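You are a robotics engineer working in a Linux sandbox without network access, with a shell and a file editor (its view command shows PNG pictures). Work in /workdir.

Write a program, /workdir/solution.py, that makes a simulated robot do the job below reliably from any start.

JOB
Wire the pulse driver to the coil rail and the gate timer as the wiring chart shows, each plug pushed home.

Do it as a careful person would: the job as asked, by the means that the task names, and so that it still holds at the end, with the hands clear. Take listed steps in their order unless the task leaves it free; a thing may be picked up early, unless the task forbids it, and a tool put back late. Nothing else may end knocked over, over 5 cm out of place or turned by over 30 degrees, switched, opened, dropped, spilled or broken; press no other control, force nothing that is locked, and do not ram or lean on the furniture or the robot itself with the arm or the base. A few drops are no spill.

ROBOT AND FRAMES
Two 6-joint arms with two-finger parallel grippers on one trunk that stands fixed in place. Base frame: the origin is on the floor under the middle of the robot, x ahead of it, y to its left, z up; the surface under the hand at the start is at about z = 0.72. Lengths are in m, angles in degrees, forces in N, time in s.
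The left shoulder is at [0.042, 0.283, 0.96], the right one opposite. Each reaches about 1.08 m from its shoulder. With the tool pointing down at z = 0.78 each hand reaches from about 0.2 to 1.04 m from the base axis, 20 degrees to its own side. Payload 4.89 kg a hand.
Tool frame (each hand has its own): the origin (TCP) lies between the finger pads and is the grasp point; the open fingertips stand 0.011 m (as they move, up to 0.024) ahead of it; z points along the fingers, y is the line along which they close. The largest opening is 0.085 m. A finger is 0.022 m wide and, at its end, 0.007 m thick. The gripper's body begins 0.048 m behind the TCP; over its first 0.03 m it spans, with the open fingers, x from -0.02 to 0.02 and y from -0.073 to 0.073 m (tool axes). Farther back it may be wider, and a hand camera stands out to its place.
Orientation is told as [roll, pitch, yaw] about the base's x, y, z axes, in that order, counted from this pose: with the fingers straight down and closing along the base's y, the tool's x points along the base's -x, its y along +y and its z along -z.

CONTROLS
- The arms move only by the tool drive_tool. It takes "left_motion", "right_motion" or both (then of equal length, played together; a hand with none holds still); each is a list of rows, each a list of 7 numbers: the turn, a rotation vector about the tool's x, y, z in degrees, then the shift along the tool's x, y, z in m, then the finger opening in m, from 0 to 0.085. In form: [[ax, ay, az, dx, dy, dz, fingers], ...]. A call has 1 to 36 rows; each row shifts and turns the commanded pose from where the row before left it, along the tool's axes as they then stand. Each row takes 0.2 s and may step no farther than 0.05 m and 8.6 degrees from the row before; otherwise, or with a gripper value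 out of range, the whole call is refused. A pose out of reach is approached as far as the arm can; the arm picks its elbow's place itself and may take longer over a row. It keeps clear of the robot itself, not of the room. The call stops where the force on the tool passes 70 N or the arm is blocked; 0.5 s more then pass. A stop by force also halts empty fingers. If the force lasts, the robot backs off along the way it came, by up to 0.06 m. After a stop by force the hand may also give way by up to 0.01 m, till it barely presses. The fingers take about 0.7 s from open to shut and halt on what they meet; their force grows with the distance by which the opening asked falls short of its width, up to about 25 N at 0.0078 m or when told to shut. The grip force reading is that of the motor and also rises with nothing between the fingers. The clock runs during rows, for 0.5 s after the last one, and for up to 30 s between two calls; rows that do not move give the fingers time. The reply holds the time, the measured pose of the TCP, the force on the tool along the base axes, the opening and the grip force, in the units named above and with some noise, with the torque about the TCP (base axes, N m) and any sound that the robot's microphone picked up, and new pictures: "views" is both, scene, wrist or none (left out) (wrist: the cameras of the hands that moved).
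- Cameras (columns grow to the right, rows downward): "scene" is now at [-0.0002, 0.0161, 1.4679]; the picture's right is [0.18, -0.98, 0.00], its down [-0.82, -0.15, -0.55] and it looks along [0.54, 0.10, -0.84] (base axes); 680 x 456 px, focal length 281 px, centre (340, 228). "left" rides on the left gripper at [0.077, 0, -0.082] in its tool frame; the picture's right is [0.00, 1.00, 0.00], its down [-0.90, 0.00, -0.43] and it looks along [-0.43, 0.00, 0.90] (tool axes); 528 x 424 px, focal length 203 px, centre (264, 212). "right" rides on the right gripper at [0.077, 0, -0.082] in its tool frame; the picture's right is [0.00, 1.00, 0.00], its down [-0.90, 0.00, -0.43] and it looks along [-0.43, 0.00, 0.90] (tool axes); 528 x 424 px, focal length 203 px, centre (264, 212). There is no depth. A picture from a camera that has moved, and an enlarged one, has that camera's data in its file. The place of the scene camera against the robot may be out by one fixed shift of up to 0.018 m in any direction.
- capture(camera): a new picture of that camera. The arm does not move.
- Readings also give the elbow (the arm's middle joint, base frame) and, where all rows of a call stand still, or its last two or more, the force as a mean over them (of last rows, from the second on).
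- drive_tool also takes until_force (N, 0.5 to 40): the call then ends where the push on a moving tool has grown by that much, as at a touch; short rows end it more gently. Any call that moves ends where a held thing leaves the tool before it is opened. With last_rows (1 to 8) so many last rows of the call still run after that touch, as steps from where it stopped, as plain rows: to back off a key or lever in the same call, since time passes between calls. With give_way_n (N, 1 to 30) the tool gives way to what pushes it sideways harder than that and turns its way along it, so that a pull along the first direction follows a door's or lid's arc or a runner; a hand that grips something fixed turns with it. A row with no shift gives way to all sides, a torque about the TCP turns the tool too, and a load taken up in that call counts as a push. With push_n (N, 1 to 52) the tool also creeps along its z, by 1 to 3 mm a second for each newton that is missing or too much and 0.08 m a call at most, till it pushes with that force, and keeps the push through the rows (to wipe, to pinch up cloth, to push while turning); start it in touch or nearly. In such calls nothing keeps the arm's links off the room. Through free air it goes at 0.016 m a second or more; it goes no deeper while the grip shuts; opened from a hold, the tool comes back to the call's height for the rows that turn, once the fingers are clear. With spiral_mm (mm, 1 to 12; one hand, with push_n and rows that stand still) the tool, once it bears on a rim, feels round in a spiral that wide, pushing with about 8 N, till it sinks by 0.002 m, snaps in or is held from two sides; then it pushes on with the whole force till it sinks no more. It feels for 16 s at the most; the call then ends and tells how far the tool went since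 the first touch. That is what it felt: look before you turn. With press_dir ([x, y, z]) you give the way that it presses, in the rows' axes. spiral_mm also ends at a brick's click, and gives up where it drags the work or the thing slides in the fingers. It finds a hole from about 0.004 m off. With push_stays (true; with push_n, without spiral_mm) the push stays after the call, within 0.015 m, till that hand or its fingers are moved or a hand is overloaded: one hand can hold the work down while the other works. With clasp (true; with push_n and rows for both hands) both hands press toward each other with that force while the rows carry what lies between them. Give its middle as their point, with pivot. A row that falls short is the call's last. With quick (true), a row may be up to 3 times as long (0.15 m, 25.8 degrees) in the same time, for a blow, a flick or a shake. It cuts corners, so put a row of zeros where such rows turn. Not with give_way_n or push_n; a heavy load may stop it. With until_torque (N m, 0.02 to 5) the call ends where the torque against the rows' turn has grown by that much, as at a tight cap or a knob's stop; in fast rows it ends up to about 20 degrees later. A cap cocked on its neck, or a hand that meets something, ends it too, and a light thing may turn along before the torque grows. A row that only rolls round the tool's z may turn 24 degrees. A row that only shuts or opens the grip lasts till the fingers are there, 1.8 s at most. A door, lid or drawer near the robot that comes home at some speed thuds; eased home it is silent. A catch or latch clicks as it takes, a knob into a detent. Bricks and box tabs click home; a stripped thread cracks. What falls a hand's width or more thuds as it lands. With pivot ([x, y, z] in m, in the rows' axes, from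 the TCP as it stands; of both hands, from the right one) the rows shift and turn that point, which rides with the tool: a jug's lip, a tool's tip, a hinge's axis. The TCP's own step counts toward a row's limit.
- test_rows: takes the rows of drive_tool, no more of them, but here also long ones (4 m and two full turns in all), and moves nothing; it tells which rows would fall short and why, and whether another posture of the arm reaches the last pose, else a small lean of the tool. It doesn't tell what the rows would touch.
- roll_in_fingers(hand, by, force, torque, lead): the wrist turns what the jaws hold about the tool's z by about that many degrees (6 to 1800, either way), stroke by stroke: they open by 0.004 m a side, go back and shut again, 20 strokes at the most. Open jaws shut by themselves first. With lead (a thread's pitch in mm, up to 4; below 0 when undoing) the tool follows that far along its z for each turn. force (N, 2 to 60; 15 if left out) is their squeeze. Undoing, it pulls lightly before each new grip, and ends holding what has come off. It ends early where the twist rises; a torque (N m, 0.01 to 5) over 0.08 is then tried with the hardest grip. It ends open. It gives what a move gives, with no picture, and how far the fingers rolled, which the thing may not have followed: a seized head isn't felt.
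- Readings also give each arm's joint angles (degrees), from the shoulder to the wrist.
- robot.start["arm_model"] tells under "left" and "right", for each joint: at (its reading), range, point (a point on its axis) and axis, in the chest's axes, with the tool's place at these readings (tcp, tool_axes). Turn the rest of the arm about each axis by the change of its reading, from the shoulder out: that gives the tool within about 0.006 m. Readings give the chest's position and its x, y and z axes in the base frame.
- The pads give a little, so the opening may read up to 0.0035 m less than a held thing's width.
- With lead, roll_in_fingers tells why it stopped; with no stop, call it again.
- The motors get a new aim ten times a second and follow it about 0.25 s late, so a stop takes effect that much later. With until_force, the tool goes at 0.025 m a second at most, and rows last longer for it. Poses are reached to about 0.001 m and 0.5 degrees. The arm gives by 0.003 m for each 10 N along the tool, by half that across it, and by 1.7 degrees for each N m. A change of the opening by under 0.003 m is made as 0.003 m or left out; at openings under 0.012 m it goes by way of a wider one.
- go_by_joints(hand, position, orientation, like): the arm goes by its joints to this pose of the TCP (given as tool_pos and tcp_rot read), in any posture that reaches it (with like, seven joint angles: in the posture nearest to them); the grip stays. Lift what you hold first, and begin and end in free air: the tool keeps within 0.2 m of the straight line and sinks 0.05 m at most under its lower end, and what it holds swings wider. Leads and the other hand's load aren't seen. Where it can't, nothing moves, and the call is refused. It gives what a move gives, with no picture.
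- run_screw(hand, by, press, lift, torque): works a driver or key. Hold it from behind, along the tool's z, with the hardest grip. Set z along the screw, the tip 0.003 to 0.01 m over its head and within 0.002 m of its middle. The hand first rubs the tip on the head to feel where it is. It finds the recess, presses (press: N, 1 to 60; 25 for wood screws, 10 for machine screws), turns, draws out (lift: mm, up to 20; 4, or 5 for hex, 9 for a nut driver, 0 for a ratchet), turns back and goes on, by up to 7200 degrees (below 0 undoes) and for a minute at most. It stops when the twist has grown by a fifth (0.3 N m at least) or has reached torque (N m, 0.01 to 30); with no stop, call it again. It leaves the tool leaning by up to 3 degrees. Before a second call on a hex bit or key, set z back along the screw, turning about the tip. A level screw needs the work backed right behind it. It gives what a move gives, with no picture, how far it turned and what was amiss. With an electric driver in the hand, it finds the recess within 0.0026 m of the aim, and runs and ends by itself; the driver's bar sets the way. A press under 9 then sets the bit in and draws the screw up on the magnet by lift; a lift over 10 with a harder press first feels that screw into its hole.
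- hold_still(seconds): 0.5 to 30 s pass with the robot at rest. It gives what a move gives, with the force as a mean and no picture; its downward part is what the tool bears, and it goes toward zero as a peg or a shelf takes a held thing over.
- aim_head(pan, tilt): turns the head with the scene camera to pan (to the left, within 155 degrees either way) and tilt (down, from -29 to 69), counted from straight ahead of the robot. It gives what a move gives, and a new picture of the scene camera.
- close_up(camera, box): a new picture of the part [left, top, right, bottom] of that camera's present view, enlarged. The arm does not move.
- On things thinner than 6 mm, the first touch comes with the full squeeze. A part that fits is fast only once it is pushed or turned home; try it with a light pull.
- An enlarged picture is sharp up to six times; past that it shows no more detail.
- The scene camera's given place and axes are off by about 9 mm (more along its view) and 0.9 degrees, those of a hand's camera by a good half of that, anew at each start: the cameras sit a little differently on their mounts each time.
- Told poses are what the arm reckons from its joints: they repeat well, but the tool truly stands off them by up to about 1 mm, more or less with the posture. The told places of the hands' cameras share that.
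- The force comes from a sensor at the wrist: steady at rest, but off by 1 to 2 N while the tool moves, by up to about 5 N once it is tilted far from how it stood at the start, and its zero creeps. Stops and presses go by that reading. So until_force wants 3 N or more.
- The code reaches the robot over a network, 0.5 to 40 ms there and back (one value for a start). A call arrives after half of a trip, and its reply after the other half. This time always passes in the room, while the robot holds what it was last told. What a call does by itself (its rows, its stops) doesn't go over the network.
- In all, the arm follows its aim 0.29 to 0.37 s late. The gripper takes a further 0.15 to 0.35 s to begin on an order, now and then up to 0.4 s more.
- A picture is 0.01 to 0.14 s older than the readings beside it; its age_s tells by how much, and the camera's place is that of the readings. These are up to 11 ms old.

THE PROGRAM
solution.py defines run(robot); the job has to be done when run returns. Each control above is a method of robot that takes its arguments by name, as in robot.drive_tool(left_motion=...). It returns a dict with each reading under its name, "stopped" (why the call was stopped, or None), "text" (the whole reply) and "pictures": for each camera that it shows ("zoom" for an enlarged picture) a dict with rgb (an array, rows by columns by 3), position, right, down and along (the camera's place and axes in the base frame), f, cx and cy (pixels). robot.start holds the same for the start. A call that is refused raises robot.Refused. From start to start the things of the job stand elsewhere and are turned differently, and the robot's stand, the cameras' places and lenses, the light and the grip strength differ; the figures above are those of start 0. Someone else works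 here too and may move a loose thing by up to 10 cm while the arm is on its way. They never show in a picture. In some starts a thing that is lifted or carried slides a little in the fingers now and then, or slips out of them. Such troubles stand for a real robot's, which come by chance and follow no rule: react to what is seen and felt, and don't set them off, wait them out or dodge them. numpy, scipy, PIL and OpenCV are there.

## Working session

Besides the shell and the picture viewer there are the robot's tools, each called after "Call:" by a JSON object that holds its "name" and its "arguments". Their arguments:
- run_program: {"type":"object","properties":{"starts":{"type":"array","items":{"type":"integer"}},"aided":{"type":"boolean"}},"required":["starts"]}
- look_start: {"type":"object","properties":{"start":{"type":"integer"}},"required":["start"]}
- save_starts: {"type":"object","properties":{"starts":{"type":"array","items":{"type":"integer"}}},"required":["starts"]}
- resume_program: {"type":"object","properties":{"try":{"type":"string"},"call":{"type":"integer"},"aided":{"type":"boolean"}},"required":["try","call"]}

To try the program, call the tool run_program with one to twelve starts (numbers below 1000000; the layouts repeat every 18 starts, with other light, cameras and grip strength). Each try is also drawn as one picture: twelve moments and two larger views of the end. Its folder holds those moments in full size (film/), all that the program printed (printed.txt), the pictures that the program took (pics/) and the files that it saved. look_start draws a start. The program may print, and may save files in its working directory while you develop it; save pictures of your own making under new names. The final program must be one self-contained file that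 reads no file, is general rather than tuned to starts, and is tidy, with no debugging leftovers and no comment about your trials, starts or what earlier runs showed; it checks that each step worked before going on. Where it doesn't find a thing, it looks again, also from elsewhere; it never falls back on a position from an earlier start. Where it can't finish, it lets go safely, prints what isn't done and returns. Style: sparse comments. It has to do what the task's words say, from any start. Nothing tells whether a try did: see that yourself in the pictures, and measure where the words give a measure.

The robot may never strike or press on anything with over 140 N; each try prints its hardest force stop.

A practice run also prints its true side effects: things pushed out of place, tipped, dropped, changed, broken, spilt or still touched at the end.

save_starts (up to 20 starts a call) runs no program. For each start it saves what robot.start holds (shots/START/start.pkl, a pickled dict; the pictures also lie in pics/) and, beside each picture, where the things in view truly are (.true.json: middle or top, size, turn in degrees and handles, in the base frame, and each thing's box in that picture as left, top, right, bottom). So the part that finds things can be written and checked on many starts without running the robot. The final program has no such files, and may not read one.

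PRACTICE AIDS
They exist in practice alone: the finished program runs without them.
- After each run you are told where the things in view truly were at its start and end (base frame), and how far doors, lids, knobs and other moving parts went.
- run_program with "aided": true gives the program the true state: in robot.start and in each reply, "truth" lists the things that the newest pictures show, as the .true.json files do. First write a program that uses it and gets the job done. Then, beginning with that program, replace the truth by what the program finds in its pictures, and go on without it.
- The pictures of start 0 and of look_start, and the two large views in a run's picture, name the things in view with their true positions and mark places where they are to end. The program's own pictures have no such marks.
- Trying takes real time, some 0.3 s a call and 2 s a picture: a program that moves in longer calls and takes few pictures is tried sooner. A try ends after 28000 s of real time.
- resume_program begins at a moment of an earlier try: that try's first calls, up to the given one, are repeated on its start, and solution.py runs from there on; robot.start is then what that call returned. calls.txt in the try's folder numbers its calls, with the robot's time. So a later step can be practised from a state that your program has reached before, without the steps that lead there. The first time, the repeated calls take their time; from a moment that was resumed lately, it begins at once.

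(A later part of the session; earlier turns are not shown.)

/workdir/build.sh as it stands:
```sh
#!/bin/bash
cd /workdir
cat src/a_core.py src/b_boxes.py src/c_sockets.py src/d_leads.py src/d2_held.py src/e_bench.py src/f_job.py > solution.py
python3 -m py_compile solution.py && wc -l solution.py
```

```bash
cd /workdir && sed -n 1,320p src/f_job.py
```

```text
def laid_line(shape, place, yaw, side):
    """The line of a lead that is laid out in this shape, from the plug that is set down last."""
    facing = yaw - side * SPLAY
    points = resampled(shape, 0.009)
    return place - side * points[:, :1] * beside(facing) - points[:, 1:] * heading(facing)


class Planner(Bench):
    """Decides which lead to plug in or to move. No lead is plugged in over one that is still loose."""

    def __init__(self, robot):
        super().__init__(robot)
        self.scene = self.target = None
        self.leads, self.waiting, self.awkward = {}, set(), set()
        self.layouts, self.missed = [], []
        self.laid = dict.fromkeys(COLOURS, 0)
        self.setbacks = dict.fromkeys(COLOURS, 0)

    def take_stock(self, left):
        self.scene = self.overview(left)
        self.leads = {c: lead for c in COLOURS if (lead := self.lead(self.scene, c))}
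        for lower, upper in itertools.permutations(self.leads.values(), 2):
            later = self.laid[upper.colour] - self.laid[lower.colour]
            covered = upper.distance(lower.line) < 0.0025 if later > 0 else lower.under(upper)
            if lower.ends and covered.any() and later < 0:  # dbg
                log('    vetoed', lower.colour, upper.colour, np.flatnonzero(covered))  # dbg
            if lower.ends and later >= 0 and covered.any():
                lower.beneath[upper.colour] = covered
        log('    beneath', {c: list(l.beneath) for c, l in self.leads.items() if l.beneath})  # dbg

    def with_loose_ends(self, count):
        return [c for c, lead in self.leads.items() if len(lead.ends) == count]

    def in_loop(self, colour, points):
        """Which points a lead covers or comes close to once it is plugged in."""
        middle = self.left(self.sockets[self.pair(colour)]).mean()
        half = np.interp(self.out(points), (0.06, 0.1, 0.14, 0.175, 0.195), (0.102, 0.08, 0.055, 0.03, 0))
        return np.abs(self.left(points) - middle) < half

    def blockers(self, colour):
        """The loose leads that have to be moved before this one is plugged in; it may be one of them."""
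        loose = set(self.with_loose_ends(2))
        found = {c for c in loose - {colour} if self.in_loop(colour, self.leads[c].line).any()}
        for _ in loose:
            found |= {upper for c in (colour, *found) for upper in self.leads[c].beneath} & loose
        return found

    def by_hands(self, lead):
        """The lead's left and right end."""
        return sorted(lead.ends, key=lambda plug: -self.left(plug.place))

    def handy(self, lead):
        """Whether both hands can take the lead as it lies."""
        return (not lead.beneath and lead.colour not in self.awkward
                and all(reach_left(hand, plug.place) > 0 and abs(wrap(plug.yaw - self.yaw)) < WIDEST_TURN
                        for hand, plug in zip(HANDS, self.by_hands(lead))))

    def other_plugs(self, ground, colour):
        """A map of the other leads' loose plugs with their bare pins, which hardly show by colour."""
        ends = [end for c, lead in self.leads.items() if c != colour for end in lead.ends if end.score > 0]
        parts = ((-0.022, -0.014, 0.006), (-0.009, 0.009, 0.01), (0.014, 0.025, 0.005))
        return ground.strokes([(end.axis(first, last), width) for end in ends for first, last, width in parts])

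    def crowding(self, plug):
        """How hard a plug is to take: about 0 in the open, 1 beside a cord."""
        foreign = np.maximum(self.scene.foreign(plug, plug.course[:5]), self.other_plugs(self.scene, plug.colour))
        return self.scene.area(foreign, plug.place, plug.yaw, 12, 18) / 100 + 6 * (1 - plug.score)

    def choose_target(self):
        def burden(colour):
            lead = self.leads[colour]
            moves = self.blockers(colour) | (set() if self.handy(lead) else {colour})
            return (len(moves) + 0.1 * sum(map(self.crowding, lead.ends)) - 0.5 * (colour == self.target)
                    + 0.4 * sum(self.setbacks[c] for c in moves | {colour}))

        self.target = min(self.with_loose_ends(2), key=burden)
        self.waiting = self.blockers(self.target)
        self.note('target', self.target, sorted(self.waiting), self.handy(self.leads[self.target]))  # dbg

    def clutter(self, lead, lines):
        """How much each of these lines would be in the way if the lead lay along it."""
        cost, clearance = np.zeros(len(lines)), np.full(lines.shape[:2], 0.04)
        for colour, other in self.leads.items():
            if other is not lead:
                distance = other.distance(lines)
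                clearance = np.minimum(clearance, distance)
                weight = 8 if colour in (self.target, *self.waiting) else 1 if other.ends else 0.1
                cost += weight * np.clip((0.03 - distance.min(1)) / 0.025, 0, 1)
                if other.ends:
                    inside = np.mean([self.in_loop(colour, lines + shift * heading(self.yaw)).any(1)
                                      for shift in (0, 0.01, 0.02)], axis=0)
                    cost += (8 if colour == self.target else 1) * inside
        return cost + 250 * np.maximum(0.024 - clearance[:, :5].min(1), 0) + 1.2 * (1 - clearance[:, -5:].min(1) / 0.04)

    def layout(self, lead, plug, hands):
        """The best way to lay a lead out by this end: its cost, the hand, and that end's place and heading."""
        side, front = lead.side(plug), self.front[1]
        grid = list(itertools.product(np.arange(0.07, front - 0.055, 0.0125), np.arange(0.3, -0.06, -0.0125) * side))
        places = np.array([self.spot(out, left, PLUG_Z) for out, left in grid])
        yaws = self.yaw + side * SPLAY + np.radians((-24, -12, 0, 12, 24))
        lines, swung = (np.concatenate([laid_line(shape, places[:, None], yaw, side) for yaw in yaws]) for shape in LAID_SHAPES)
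        near, far, yaws = np.tile(places, (len(yaws), 1)), lines[:, -3], np.repeat(yaws, len(places))
        twisted = 0.45 if self.laid[lead.colour] else 0.1
        cost = (1 - twisted) * self.clutter(lead, lines) + twisted * self.clutter(lead, swung)
        cost += 0.3 * np.abs(yaws - self.yaw - side * SPLAY) + 0.5 * np.linalg.norm(far - plug.place, axis=1)
        overhang = np.maximum(self.out(lines).max(1) - front + 0.01, 0)
        cost += 20 * overhang + 600 * overhang ** 2
        seen = cv2.erode(self.scene.seen.astype(np.float32), disc(0.045, self.scene.sheet.step))
        cost += 50 * ((self.scene.at(seen, near) < 1) | (self.scene.at(seen, far) < 1) | (np.abs(self.left(far)) > 0.29)
                      | (self.out(far) < 0.1) | (self.out(far) > front - 0.07))
        ends = (near, far)[::side]
        cost += 1.5 * (np.minimum(reach_left('left', ends[0]), reach_left('right', ends[1])) < 0.02)
        cost += sum(4 * (np.linalg.norm(near - place, axis=1) < 0.03) for colour, place in self.layouts if colour == lead.colour)
        hanging = far + 0.04 * heading(self.yaw) + (HANGING - PLUG_Z) * UP
        costs = np.array([cost + 50 * (np.minimum(reach_left(hand, near) - 0.01, reach_left(hand, hanging)) < 0)
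                          + 60 * (reach_left(hand, plug.place) < 0) + 0.05 * (hand != self.hand) for hand in hands])
        hand, best = np.unravel_index(costs.argmin(), costs.shape)
        return costs.min(), hands[hand], near[best], yaws[best]

    def ways_to_move(self, colours):
        """The lead that is best moved first, and its ends in order of ease, each with a hand."""
        ways = []
        for colour in colours:
            lead = self.leads[colour]
            for plug in lead.ends:
                line, free = lead.seen_from(plug)
                cost, hand, _, _ = self.layout(lead, plug, HANDS)
                cost += self.crowding(plug) + 6 * (free < len(line)) + (len(line) - free) / 30 + self.setbacks[colour]
                ways.append((cost, lead, plug, hand))
        ways.sort(key=lambda way: way[0])
        log('    ways', [(round(float(c), 1), l.colour, l.side(p), h) for c, l, p, h in ways])  # dbg
        return ways[0][1], [(plug, hand) for _, lead, plug, hand in ways if lead is ways[0][1]]

    def resting_place(self, socket):
        """A free place and heading for the loose end of a lead whose other end is plugged in."""
        ground, colour = self.scene, self.chart[socket]
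        start = self.left(self.sockets[sum(self.pair(colour)) - socket])
        side = np.sign(self.left(self.sockets[socket]) - start)
        taken = np.clip(sum(s for c, s in ground.sure.items() if c != colour) + ~ground.seen, 0, 1)
        places = []
        for span, swing in itertools.product(np.arange(0.13, 0.26, 0.01), np.radians((0, 8, 16, 24, 32, 40))):
            place = self.spot(0.05 + 0.2 * np.sin(swing) + 0.2 * span, start + side * (span + 0.02) * np.cos(swing), PLUG_Z)
            yaw = self.yaw + side * min(3.7 * span + 1.3 * swing + 0.2, 1.6)
            cost = ground.area(taken, place, yaw, 28, 22) + 2 * ground.area(taken, place, yaw, 28, 8)
            cost += 1500 * abs(span - 0.2) + 100 * abs(swing - 0.25) + 5000 * (reach_left(self.hand, place) < 0.01)
            places.append((cost, place, yaw))
        return min(places, key=lambda p: p[0])[1:]


class Grip:
    """Where the fingers take a lead: its heading there, and how far behind the plug's middle that is."""

    def __init__(self, plug, place, along, behind, gap, crowded):
        self.plug, self.place, self.along, self.behind, self.gap = plug, place, along, behind, gap
        self.crowded = crowded
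        self.on_cord = behind > 0.02
        self.end = self.socket = self.pose = self.pluggable = None


class Job(Planner):

    # Taking a lead

    def misses(self, place):
        """How often a grip has failed about there."""
        return sum(np.linalg.norm(place - other) < 0.015 for other in self.missed)

    def body_grip(self, plug, ground):
        """The best grip on the plug's body, or None if there is no room for the fingers."""
        foreign = ground.foreign(plug, plug.course[:5])
        dark = (ground.shares['black'] > 0.9) & (plug.colour != 'black')
        bodies = cv2.morphologyEx(np.maximum(foreign, dark), cv2.MORPH_OPEN, disc(0.007, ground.sheet.step))
        bodies = np.maximum(bodies, self.other_plugs(ground, plug.colour))
        grips = []
        # A grip behind the plug's middle keeps the gripper clear of the boxes when the plug is home.
        for behind, off, gap in itertools.product((5, 8, 11), (0, 2, -2, 4, -4), (26, 20)):
            place = plug.points(np.array([-behind, off]) / 1000)
            if (gap - 12) / 2 - abs(off) >= 2 and self.has_room(place, plug.yaw, gap / 1000):
                cords, plugs = (ground.area(image, place, plug.yaw, 12, gap / 2 + 8) for image in (foreign, bodies))
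                on_top = ground.area(foreign, plug.axis(-behind / 1000)[0], plug.yaw, 12, 6)
                if plugs < 20 and on_top < 8:
                    cost = cords + 3 * plugs + 3 * behind + 3 * abs(off) - gap
                    grips.append((cost, Grip(plug, place, plug.yaw, behind / 1000, gap / 1000, cords > 15)))
        log('    grip', *[(round(float(c)), g.behind, g.gap, g.crowded) for c, g in sorted(grips, key=lambda g: g[0])[:1]])  # dbg
        return min(grips, key=lambda g: g[0], default=(0, None))[1]

    def cord_grips(self, plug, ground, course, hands):
        """Grips on the cord behind a plug, each with its cost."""
        foreign = np.max([ground.foreign(plug, course), self.other_plugs(ground, plug.colour), ~ground.seen], axis=0)
        grips = []
        for k in range(2, min(len(course) - 2, 24)):
            along, behind = yaw_of(course[k - 2] - course[k + 2]), PLUG_TAIL + LINK * k
            hidden = (1 - ground.at(ground.sure[plug.colour], course[k - 2:k + 3])).sum()
            if hidden < 3 and self.has_room(course[k], self.facing(along), 0.017) and any(reach_left(h, course[k]) > 0 for h in hands):
                near, far = (ground.area(foreign, course[k], along, 13, across) for across in (8, 17))
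                cost = 3 * near + far + 20 * hidden + 800 * behind + 80 * self.misses(course[k]) ** 2
                grips.append((cost, Grip(plug, course[k], along, behind, 0.017, far > 15)))
        return grips

    def touch_down(self, axes):
        *by, last = [(tips_at(self.arms.aim[self.hand][0], height), axes) for height in np.arange(0.005, -0.007, -0.0017)]
        self.go(*last, by=by, strict=False, step=0.004, until_force=4)
        return self.arms.pose(self.hand)[0][2] - FINGER_REACH - TABLE

    def shut(self, grip, at, axes):
        """Shuts the fingers and checks what they hold; gives the picture of it."""
        self.arms.move({self.hand: [(at, axes, None), (at, axes, 0.0)]})
        self.note('shut')  # dbg
        view = self.look_at_fingers()
        least, most = (0.0012, 0.0095) if grip.on_cord else (0.0105, 0.014)
        if not least < self.arms.width(self.hand) < most or not self.holds_only(view, grip.plug.colour):
            raise Trouble(f'the {grip.plug.colour} plug was not gripped')
        return view

    def square_up(self, grip, view):
        """Finds how the plug sits in the fingers; grips it anew if the hand would meet the box before it is home."""
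        at, axes = self.arms.pose(self.hand)
        yaw, expected = yaw_of(-axes[:, 0]), np.append((grip.plug.place - at) @ axes * [1, 0, 1], 0)
        grip.pose, score = fit_in_fingers(view, at, axes, expected, on_table=True)
        log('    pose', (grip.pose - expected) * [1000, 1000, 1000, 57.3], score)  # dbg
        x, _, z, dip = grip.pose
        if 0.04 * dip - x < 0.002:
            middle, axes = at + axes @ [x, 0, z], attitude(yaw, dip)
            at = middle - axes @ GRIPPED_AT
            at[2] = max(at[2], TABLE + FINGER_REACH + 0.001 + 0.011 * abs(dip))
            self.go(*self.arms.aim[self.hand], 0.02, strict=False, settle=1)
            self.go(at, axes, strict=False, step=0.004, settle=1)
            view = self.shut(grip, at, axes)
            at, axes = self.arms.pose(self.hand)
            grip.pose, score = fit_in_fingers(view, at, axes, np.append((middle - at) @ axes * [1, 0, 1], 0))
            log('    pose again', grip.pose * [1000, 1000, 1000, 57.3], score)  # dbg

    def take(self, grip, end):
        plug, yaw = grip.plug, self.facing(grip.along)
        axes, above = attitude(yaw), tips_at(grip.place, 0.0185)
        by = [(tips_at(grip.place, 0.07), axes)]
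        self.note('take', plug.colour, grip.behind, grip.crowded, round(self.out(plug.place), 3), round(self.left(plug.place), 3), round(np.degrees(plug.yaw)), float(plug.score))  # dbg
        if grip.crowded and self.misses(grip.place) % 2 == 0:
            # Shut fingers pass between the cords and push them aside as they open.
            self.go(tips_at(grip.place, 0.045), axes, 0.0, by=by, settle=1)
            self.go(above, axes, step=0.005, until_force=6)
            self.go(above, axes, grip.gap, strict=False, settle=1)
        else:
            self.go(above, axes, grip.gap, by=by, settle=1)
        self.missed.append(grip.place)
        height = self.touch_down(axes)
        self.note('down', height)  # dbg
        if height > 0.006:
            raise Trouble(f'something is in the way of the {plug.colour} plug')
        view = self.shut(grip, tips_at(grip.place, height + 0.001), axes)
        grip.end, grip.pluggable = end, not grip.on_cord and np.cos(yaw - grip.along) > 0
        if grip.pluggable:
            self.square_up(grip, view)
        self.missed.pop()
        self.held[self.hand] = grip

    def take_plug(self, ways):
        """Takes the first of these ends, each with its hand, that has room for the fingers."""
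        for end, hand in ways:
            if end.score > 0 and reach_left(hand, end.place) > 0:
                self.use(hand)
                plug, ground = self.inspect(end, 0.018)
                if plug is None and end.score > 0.95:
                    raise Trouble(f'the {end.colour} lead has been moved')
                grip = plug and self.body_grip(plug, ground)
                if grip:
                    self.take(grip, end)
                    return True
        return False

    def take_cord(self, ends):
        grips = [grip for end in ends for grip in self.cord_grips(end, self.scene, end.course, HANDS)]
        if grips:
            rough = min(grips, key=lambda g: g[0])[1]
            self.use(self.hand_for(rough.place))
            ground = self.look_down(rough.place, rough.along)
            grips = self.cord_grips(rough.plug, ground, ground.refit(rough.plug.colour, rough.plug.course), [self.hand])
        if not grips:
            raise Trouble(f'the {ends[0].colour} lead cannot be reached')
        grip = min(grips, key=lambda g: g[0])[1]
        self.take(grip, grip.plug)

    def take_somehow(self, ways):
        """Takes a lead by a plug or else by its cord; after setbacks it begins differently."""
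        turn = self.setbacks[ways[0][0].colour] % 4
        if turn == 3 or not self.take_plug(ways[::-1] if turn == 2 else ways):
            self.take_cord([end for end, _ in ways])

    def take_far_end(self, far):
        """Draws the lead open, and further if need be, till the other hand gets its far end."""
        first, second, side = self.hand, self.other, SIDE[self.hand]
        out, left = min(0.24, self.boxes[1, 0] - 0.31), self.left(far.place)
        depth, far = max(out - self.out(far.place), 0), Plug(far.colour, far.place, far.yaw)
        for span in (0.24, 0.3, 0.35):
            self.use(first)
            if side * (self.left(self.arms.aim[first][0]) - left) < span:
                at = self.spot(out, left + side * max(span ** 2 - depth ** 2, 0.2 ** 2) ** 0.5, CARRY)
                at, axes = within_reach(first, at), attitude(self.yaw + side * 0.8)
                self.haul([*self.rise(CARRY), (at, axes), (at - 0.04 * UP, axes)], gently=True)
                way = level(far.place - at, 0)
                far.place = far.place - unit(way) * max(np.linalg.norm(way) - 0.22, 0)
            elif span > 0.24:
                continue
            self.use(second)
            plug, ground = self.inspect(far, 0.11)
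            far = plug or far
            grip = plug and abs(wrap(plug.yaw - self.yaw)) < WIDEST_TURN and self.body_grip(plug, ground)
            if grip and self.attempt(self.take, grip, far):
                return
            self.let_go()
        self.use(first)

    # Carrying a lead and laying it down

    def haul(self, path, other_path=None, gently=False, step=0.025):
        """Moves what is held; gently, it stops if the lead catches on something."""
        paths = {self.hand: path, self.other: other_path} if other_path else {self.hand: path}
        paths = {hand: [(within_reach(hand, at), axes, None) for at, axes in path] for hand, path in paths.items()}
```

```bash
cd /workdir && sed -n 321,620p src/f_job.py
```

```text
        try:
            self.arms.travel(paths, settle=1, step=step, **(dict(until_force=7) if gently else {}))
        finally:
            for hand in paths:
                if self.arms.width(hand) < (0.001 if self.held[hand].on_cord else 0.009):
                    self.held[hand] = None
        if not all(self.held[hand] for hand in paths):
            raise Trouble('the lead slipped out of the fingers')

    def carry(self, path):
        """Carries a plug; a hand with the lead's other end keeps alongside."""
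        alongside = [(self.spot(max(self.out(at), 0.08), self.left(at) + 0.21 * SIDE[self.other], max(at[2], CARRY)),
                      attitude(self.yaw)) for at, _ in path]
        self.haul(path, self.held[self.other] and alongside)

    def lift(self):
        """Lifts what is held; a lead that is held at both ends comes clear of the table."""
        if self.held[self.other] and self.rise(HIGH):
            at, axes = self.arms.aim[self.other]
            self.haul(self.rise(HIGH), [(level(at, HIGH), axes)], gently=True)
        elif self.rise(CARRY):
            self.haul(self.rise(CARRY), gently=True)

    def turning_to(self, yaw):
        """The hand's attitude that gives what it holds this heading, or comes closest."""
        turn = wrap(yaw_of(-self.arms.aim[self.hand][1][:, 0]) - self.yaw) + wrap(yaw - self.held[self.hand].along)
        return attitude(self.yaw + np.clip(turn, -WIDEST_TURN, WIDEST_TURN))

    def set_down(self, path, place, yaw, axes):
        """Follows a path and leaves the held end lying at a place."""
        grip = self.held[self.hand]
        # A plug that hangs from its cord is dragged into line.
        first, last = (place - share * grip.behind * heading(yaw) for share in (0.4, 1))
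        self.haul([*path, (tips_at(first, 0.035), axes), (tips_at(last, 0.018), axes)], step=0.02)
        self.touch_down(axes)
        self.note('laid', round(self.out(place), 3), round(self.left(place), 3), round(np.degrees(yaw)))  # dbg
        self.let_go()

    def lay_out(self, lead):
        """Peels a lead off the table and off any other lead till it hangs, and lays it down as an open V."""
        hand, grip = self.hand, self.held[self.hand]
        _, _, near, yaw = self.layout(lead, grip.end, [hand])
        axes = self.turning_to(yaw)
        line, free = lead.seen_from(grip.end)
        last = line[free - 1]
        away = 0.15 * unit(line[max(free - 12, 0)] - last) if free < len(line) else 0.06 * heading(yaw)
        top = self.spot(np.clip(self.out(last + away), 0.05, 0.26), self.left(last + away), HANGING)
        slack = max(free / 1000 - grip.behind, 0.13)
        path = [level(line[free // 2], TABLE + max(0.42 * slack, 0.1)), last + 0.85 * slack * unit(top - last), top]
        self.haul([*self.rise(CARRY), *((at, axes) for at in path)], gently=True)
        self.laid[lead.colour] = max(self.laid.values()) + 1
        self.layouts.append((lead.colour, near))
        side = lead.side(grip.end)
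        start = near - side * 0.31 * beside(yaw - side * SPLAY) + 0.037 * heading(yaw - side * SPLAY)
        far = near - side * 0.31 * beside(yaw - side * SPLAY)  # dbg
        log('    far end', round(self.out(far), 3), round(self.left(far), 3))  # dbg
        self.haul([(level(start, HANGING), axes)], step=0.012)
        way = near - 0.4 * grip.behind * heading(yaw) - start
        arc = [level(start + way * np.cos(a), TABLE + 0.035 + (0.35 - grip.behind) * np.sin(a) ** 1.3)
               for a in np.radians((90, 70, 50, 30, 12))]
        self.set_down([(at, axes) for at in arc], near, yaw, axes)
        self.awkward.discard(lead.colour)

    def lay_down(self):
        """Lays the loose end of a lead that is plugged in at its other end in the open."""
        grip = self.held[self.hand]
        place, yaw = self.resting_place(grip.socket)
        at, axes = self.arms.aim[self.hand]
        new_axes, path = self.turning_to(yaw), []
        if at[2] < CARRY - 0.01:
            back = at - grip.on_cord * 0.03 * heading(grip.along)
            back = back if self.out(back) >= min(self.out(at), 0.07) else at
            path = [(back + 0.012 * UP, axes), (level(back, CARRY), axes)]
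        self.haul([*path, (level(place - 0.4 * grip.behind * heading(yaw), CARRY), new_axes)], gently=True)
        self.set_down([], place, yaw, new_axes)

    def put_back(self):
        """Sets what is held down where it was taken, so that its cord is slack when the fingers open."""
        grip = self.held[self.hand]
        if grip:
            at, axes = self.arms.aim[self.hand][0], attitude(self.facing(grip.plug.yaw))
            if at[2] > TABLE + 0.04:
                self.go(level(grip.place, min(at[2], CARRY)), axes, strict=False, step=0.02, until_force=12)
            self.touch_down(self.arms.aim[self.hand][1])
        self.let_go()

    def let_go(self):
        if self.arms.grip[self.hand] == 0:
            self.go(*self.arms.aim[self.hand], 0.021, strict=False, loaded=True, settle=1)
        self.held[self.hand] = None

    def free_hands(self):
        for hand in sorted(HANDS, key=lambda h: h != self.hand):
            if self.arms.grip[hand] == 0:
                self.use(hand)
                self.put_back()

    # Pushing a plug home

    def press(self, home, axes, force):
        """A straight push toward home; tells whether the plug has snapped in."""
        way = heading(yaw_of(-axes[:, 0]))
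        start = home + way * ((self.arms.aim[self.hand][0] - home) @ way)
        self.go(home + 0.02 * way, axes, by=[(start, axes)], strict=False, loaded=True, step=0.003, until_force=force)
        self.note('press', force, (self.arms.pose(self.hand)[0] - home) * 1000)  # dbg
        return self.arms.snapped

    def feel_for_hole(self):
        arms, hand = self.arms, self.hand
        arms.drive(**{hand + '_motion': [[0.0] * 7] * 3}, push_n=14, spiral_mm=6, press_dir=[-1, 0, 0])
        arms.aim[hand] = arms.pose(hand)
        self.note('spiral')  # dbg
        return arms.snapped

    def reseat(self, socket, gap, force):
        """Grips a plug that stands so far out of its socket and presses it; tells whether it is home."""
        arms, hand, yaw = self.arms, self.hand, self.boxes[SOCKET_BOX[socket], 3]
        way, axes = heading(yaw), attitude(yaw)
        home = self.sockets[socket] - (PLUG_HALF + 0.006) * way + 0.018 * UP
        at = home - gap * way
        self.go(at, axes, 0.021, strict=False, step=0.005, until_force=6)
        arms.move({hand: [(at, axes, None), (at, axes, 0.0)]})
        self.note('regrip')  # dbg
        gripped = arms.width(hand) > 0.0105
        if gripped:
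            self.press(home, axes, force)
        there = gripped and (arms.snapped or (home - arms.pose(hand)[0]) @ way < 0.004)
        self.let_go()
        return there

    def home_pose(self, grip):
        """The hand's place and attitude that put the held plug level in its socket."""
        x, _, z, dip = grip.pose
        yaw = self.boxes[SOCKET_BOX[grip.socket], 3]
        axes, pin = attitude(yaw, -np.clip(dip, -0.05, 0.35)), PLUG_HALF + 0.006
        return self.sockets[grip.socket] + 0.006 * heading(yaw) - axes @ [x - pin * np.cos(dip), 0, z + pin * np.sin(dip)], axes

    def shifted(self, grip):
        """Looks how the plug sits in the fingers now; tells whether that has changed much."""
        before = grip.pose
        grip.pose, score = fit_in_fingers(self.look_at_fingers(), *self.arms.pose(self.hand), before)
        log('    shifted', (grip.pose - before) * [1000, 1000, 1000, 57.3], score)  # dbg
        return np.linalg.norm((grip.pose - before)[:3]) > 0.003 or abs(grip.pose[3] - before[3]) > 0.14

    def plug_in(self):
        arms, hand, grip = self.arms, self.hand, self.held[self.hand]
        socket, grip.along = grip.socket, self.boxes[SOCKET_BOX[grip.socket], 3]
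        way, (home, axes) = heading(grip.along), self.home_pose(grip)
        ready = home - 0.024 * way
        self.lift()
        first = level(ready - 0.08 * way, HIGH) if self.held[self.other] else level(ready - 0.03 * way, CARRY)
        self.carry([(first, axes), (level(ready - 0.005 * way, CARRY), axes), (ready, axes)])
        self.laid[grip.plug.colour] = max(self.laid.values()) + 1
        self.shifted(grip)
        home, axes = self.home_pose(grip)
        self.go(home - 0.02 * way, axes, strict=False, settle=1)
        self.note('ready', NAMES[socket], (arms.pose(hand)[0] - home) * 1000, PLUG_HALF - grip.pose[0], grip.pose[2])  # dbg

        def short():
            return (home - arms.pose(hand)[0]) @ way

        def here():
            return arms.pose(hand)[0] + short() * way

        arms.snapped = False
        if not self.press(home, axes, 22) and short() < 0.007:
            self.press(here(), axes, 36)
        if not arms.snapped and short() > 0.004:
            self.look_at_fingers()  # dbg
            if not self.feel_for_hole() and short() < 0.009:
                self.press(here(), axes, 36)
        if not arms.snapped and (self.shifted(grip) or short() > 0.004):
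            self.go(here() - 0.03 * way, axes, strict=False, step=0.005)
            raise Trouble(f'the plug did not go into {NAMES[socket]}')
        self.let_go()
        if not arms.snapped and not self.reseat(socket, 0.002, 36):
            raise Trouble(f'the plug is not home in {NAMES[socket]}')
        self.seated.add(socket)

    def check_group(self, sockets, force):
        """Looks at three sockets and presses what stands out or is not as expected; tells whether all was well."""
        gaps = self.plug_gaps(sockets)
        limit = min(min(gaps.values(), default=0) + 0.0005, 0.004)
        doubtful = [k for k in sockets if (k in gaps) != (k in self.seated) or gaps.get(k, limit) > limit]
        for socket in doubtful:
            gap, at = max(gaps.get(socket, 0), 0), self.sockets[socket] - 0.02 * heading(self.yaw)
            self.use(self.hand_for(at))
            self.go(level(at - gap * heading(self.yaw), CARRY), attitude(self.yaw), 0.021,
                    by=[*self.rise(HOVER), (level(at, HOVER), attitude(self.yaw))], settle=1)
            self.arms.snapped = False
            (self.seated.add if self.reseat(socket, gap, force) else self.seated.discard)(socket)
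        return not doubtful

    def check_sockets(self):
        for sockets in np.arange(12).reshape(4, 3).tolist():
            if not self.check_group(sockets, 22):
                self.check_group(sockets, 36)

    # The job

    def attempt(self, action, *arguments):
        try:
            action(*arguments)
        except Trouble as trouble:
            self.note('TROUBLE', trouble)  # dbg
            return False
        return True

    def holding(self):
        return [hand for hand in HANDS if self.held[hand]]

    def move_lead(self, lead, ways):
        self.take_somehow(ways)
        self.lay_out(lead)

    def wire_lead(self, lead):
        """Takes a lead with both hands and plugs in both ends, the one at the outer box first."""
        ends, sockets = dict(zip(HANDS, self.by_hands(lead))), dict(zip(HANDS, self.pair(lead.colour)))
        others = dict(zip(HANDS, HANDS[::-1]))
        order = sorted(HANDS, key=lambda hand: self.crowding(ends[hand])
                       + 10 * max(SIDE[hand] * self.left(ends[others[hand]].place) - 0.1, 0))
        if not self.take_plug([(ends[hand], hand) for hand in order]):
            raise Trouble(f'there is no room to take the {lead.colour} plugs')
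        self.take_far_end(ends[self.other])
        if len(self.holding()) == 1 and self.setbacks[lead.colour] < 2:
            self.setbacks[lead.colour] += 1
            return self.lay_out(lead)
        self.lift()
        for hand in sorted(self.holding(), key=lambda hand: SOCKET_BOX[sockets[hand]] == 1):
            if self.held[hand]:
                self.use(hand)
                self.held[hand].socket = sockets[hand]
                self.attempt(self.plug_in)
        for hand in self.holding():
            self.use(hand)
            self.lay_down()
        if not self.seated.issuperset(sockets.values()):
            raise Trouble(f'the {lead.colour} lead is not plugged in')

    def finish_lead(self, lead):
        """Plugs in the loose end of a lead whose other end is home, or else lays it where it is easier to take."""
        end, socket = lead.ends[0], next(k for k in self.pair(lead.colour) if k not in self.seated)
        self.take_somehow([(end, self.hand_for(end.place, self.sockets[socket]))])
        self.held[self.hand].socket = socket
        if not self.held[self.hand].pluggable:
            self.lay_down()
        elif not self.attempt(self.plug_in):
            if self.held[self.hand]:
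                self.lay_down()
            raise Trouble(f'the {lead.colour} lead is not plugged in')

    def next_step(self):
        """What to do next, with which lead."""
        begun = sorted(self.with_loose_ends(1), key=self.setbacks.get)
        if begun:
            return self.finish_lead, self.leads[begun[0]]
        if not self.with_loose_ends(2):
            raise Trouble('no loose lead was found')
        self.choose_target()
        if not self.waiting and self.handy(self.leads[self.target]):
            return self.wire_lead, self.leads[self.target]
        return self.move_lead, *self.ways_to_move(self.waiting or {self.target})

    def one_round(self, troubles):
        self.take_stock((0, 0.1, -0.1)[troubles // 2 % 3])
        action, lead, *rest = self.next_step()
        if not self.attempt(action, lead, *rest):
            self.setbacks[lead.colour] += 1
            self.awkward.add(lead.colour)
            self.free_hands()
            raise Trouble(f'the {lead.colour} lead needs another go')

    def wire(self):
        troubles = 0
        for _ in range(45):
            troubles = 0 if self.attempt(self.one_round, troubles) else troubles + 1
            if (troubles and self.seated) or len(self.seated) == 12:
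                if self.attempt(self.check_sockets) and len(self.seated) == 12:
                    return


def run(robot):
    job = Job(robot)
    try:
        job.survey()
        job.read_chart()
        job.wire()
    except (Trouble, robot.Refused) as trouble:
        print(trouble)
    if job.hand:
        job.free_hands()
        job.park(job.hand)
    missing = [name for k, name in enumerate(NAMES) if k not in job.seated]
    print('Not plugged in: ' + ', '.join(missing) if missing else 'All twelve plugs are home.')
```

```bash
cd /workdir && ./build.sh && cp -r src src_v6
```

```text
1658 solution.py
```

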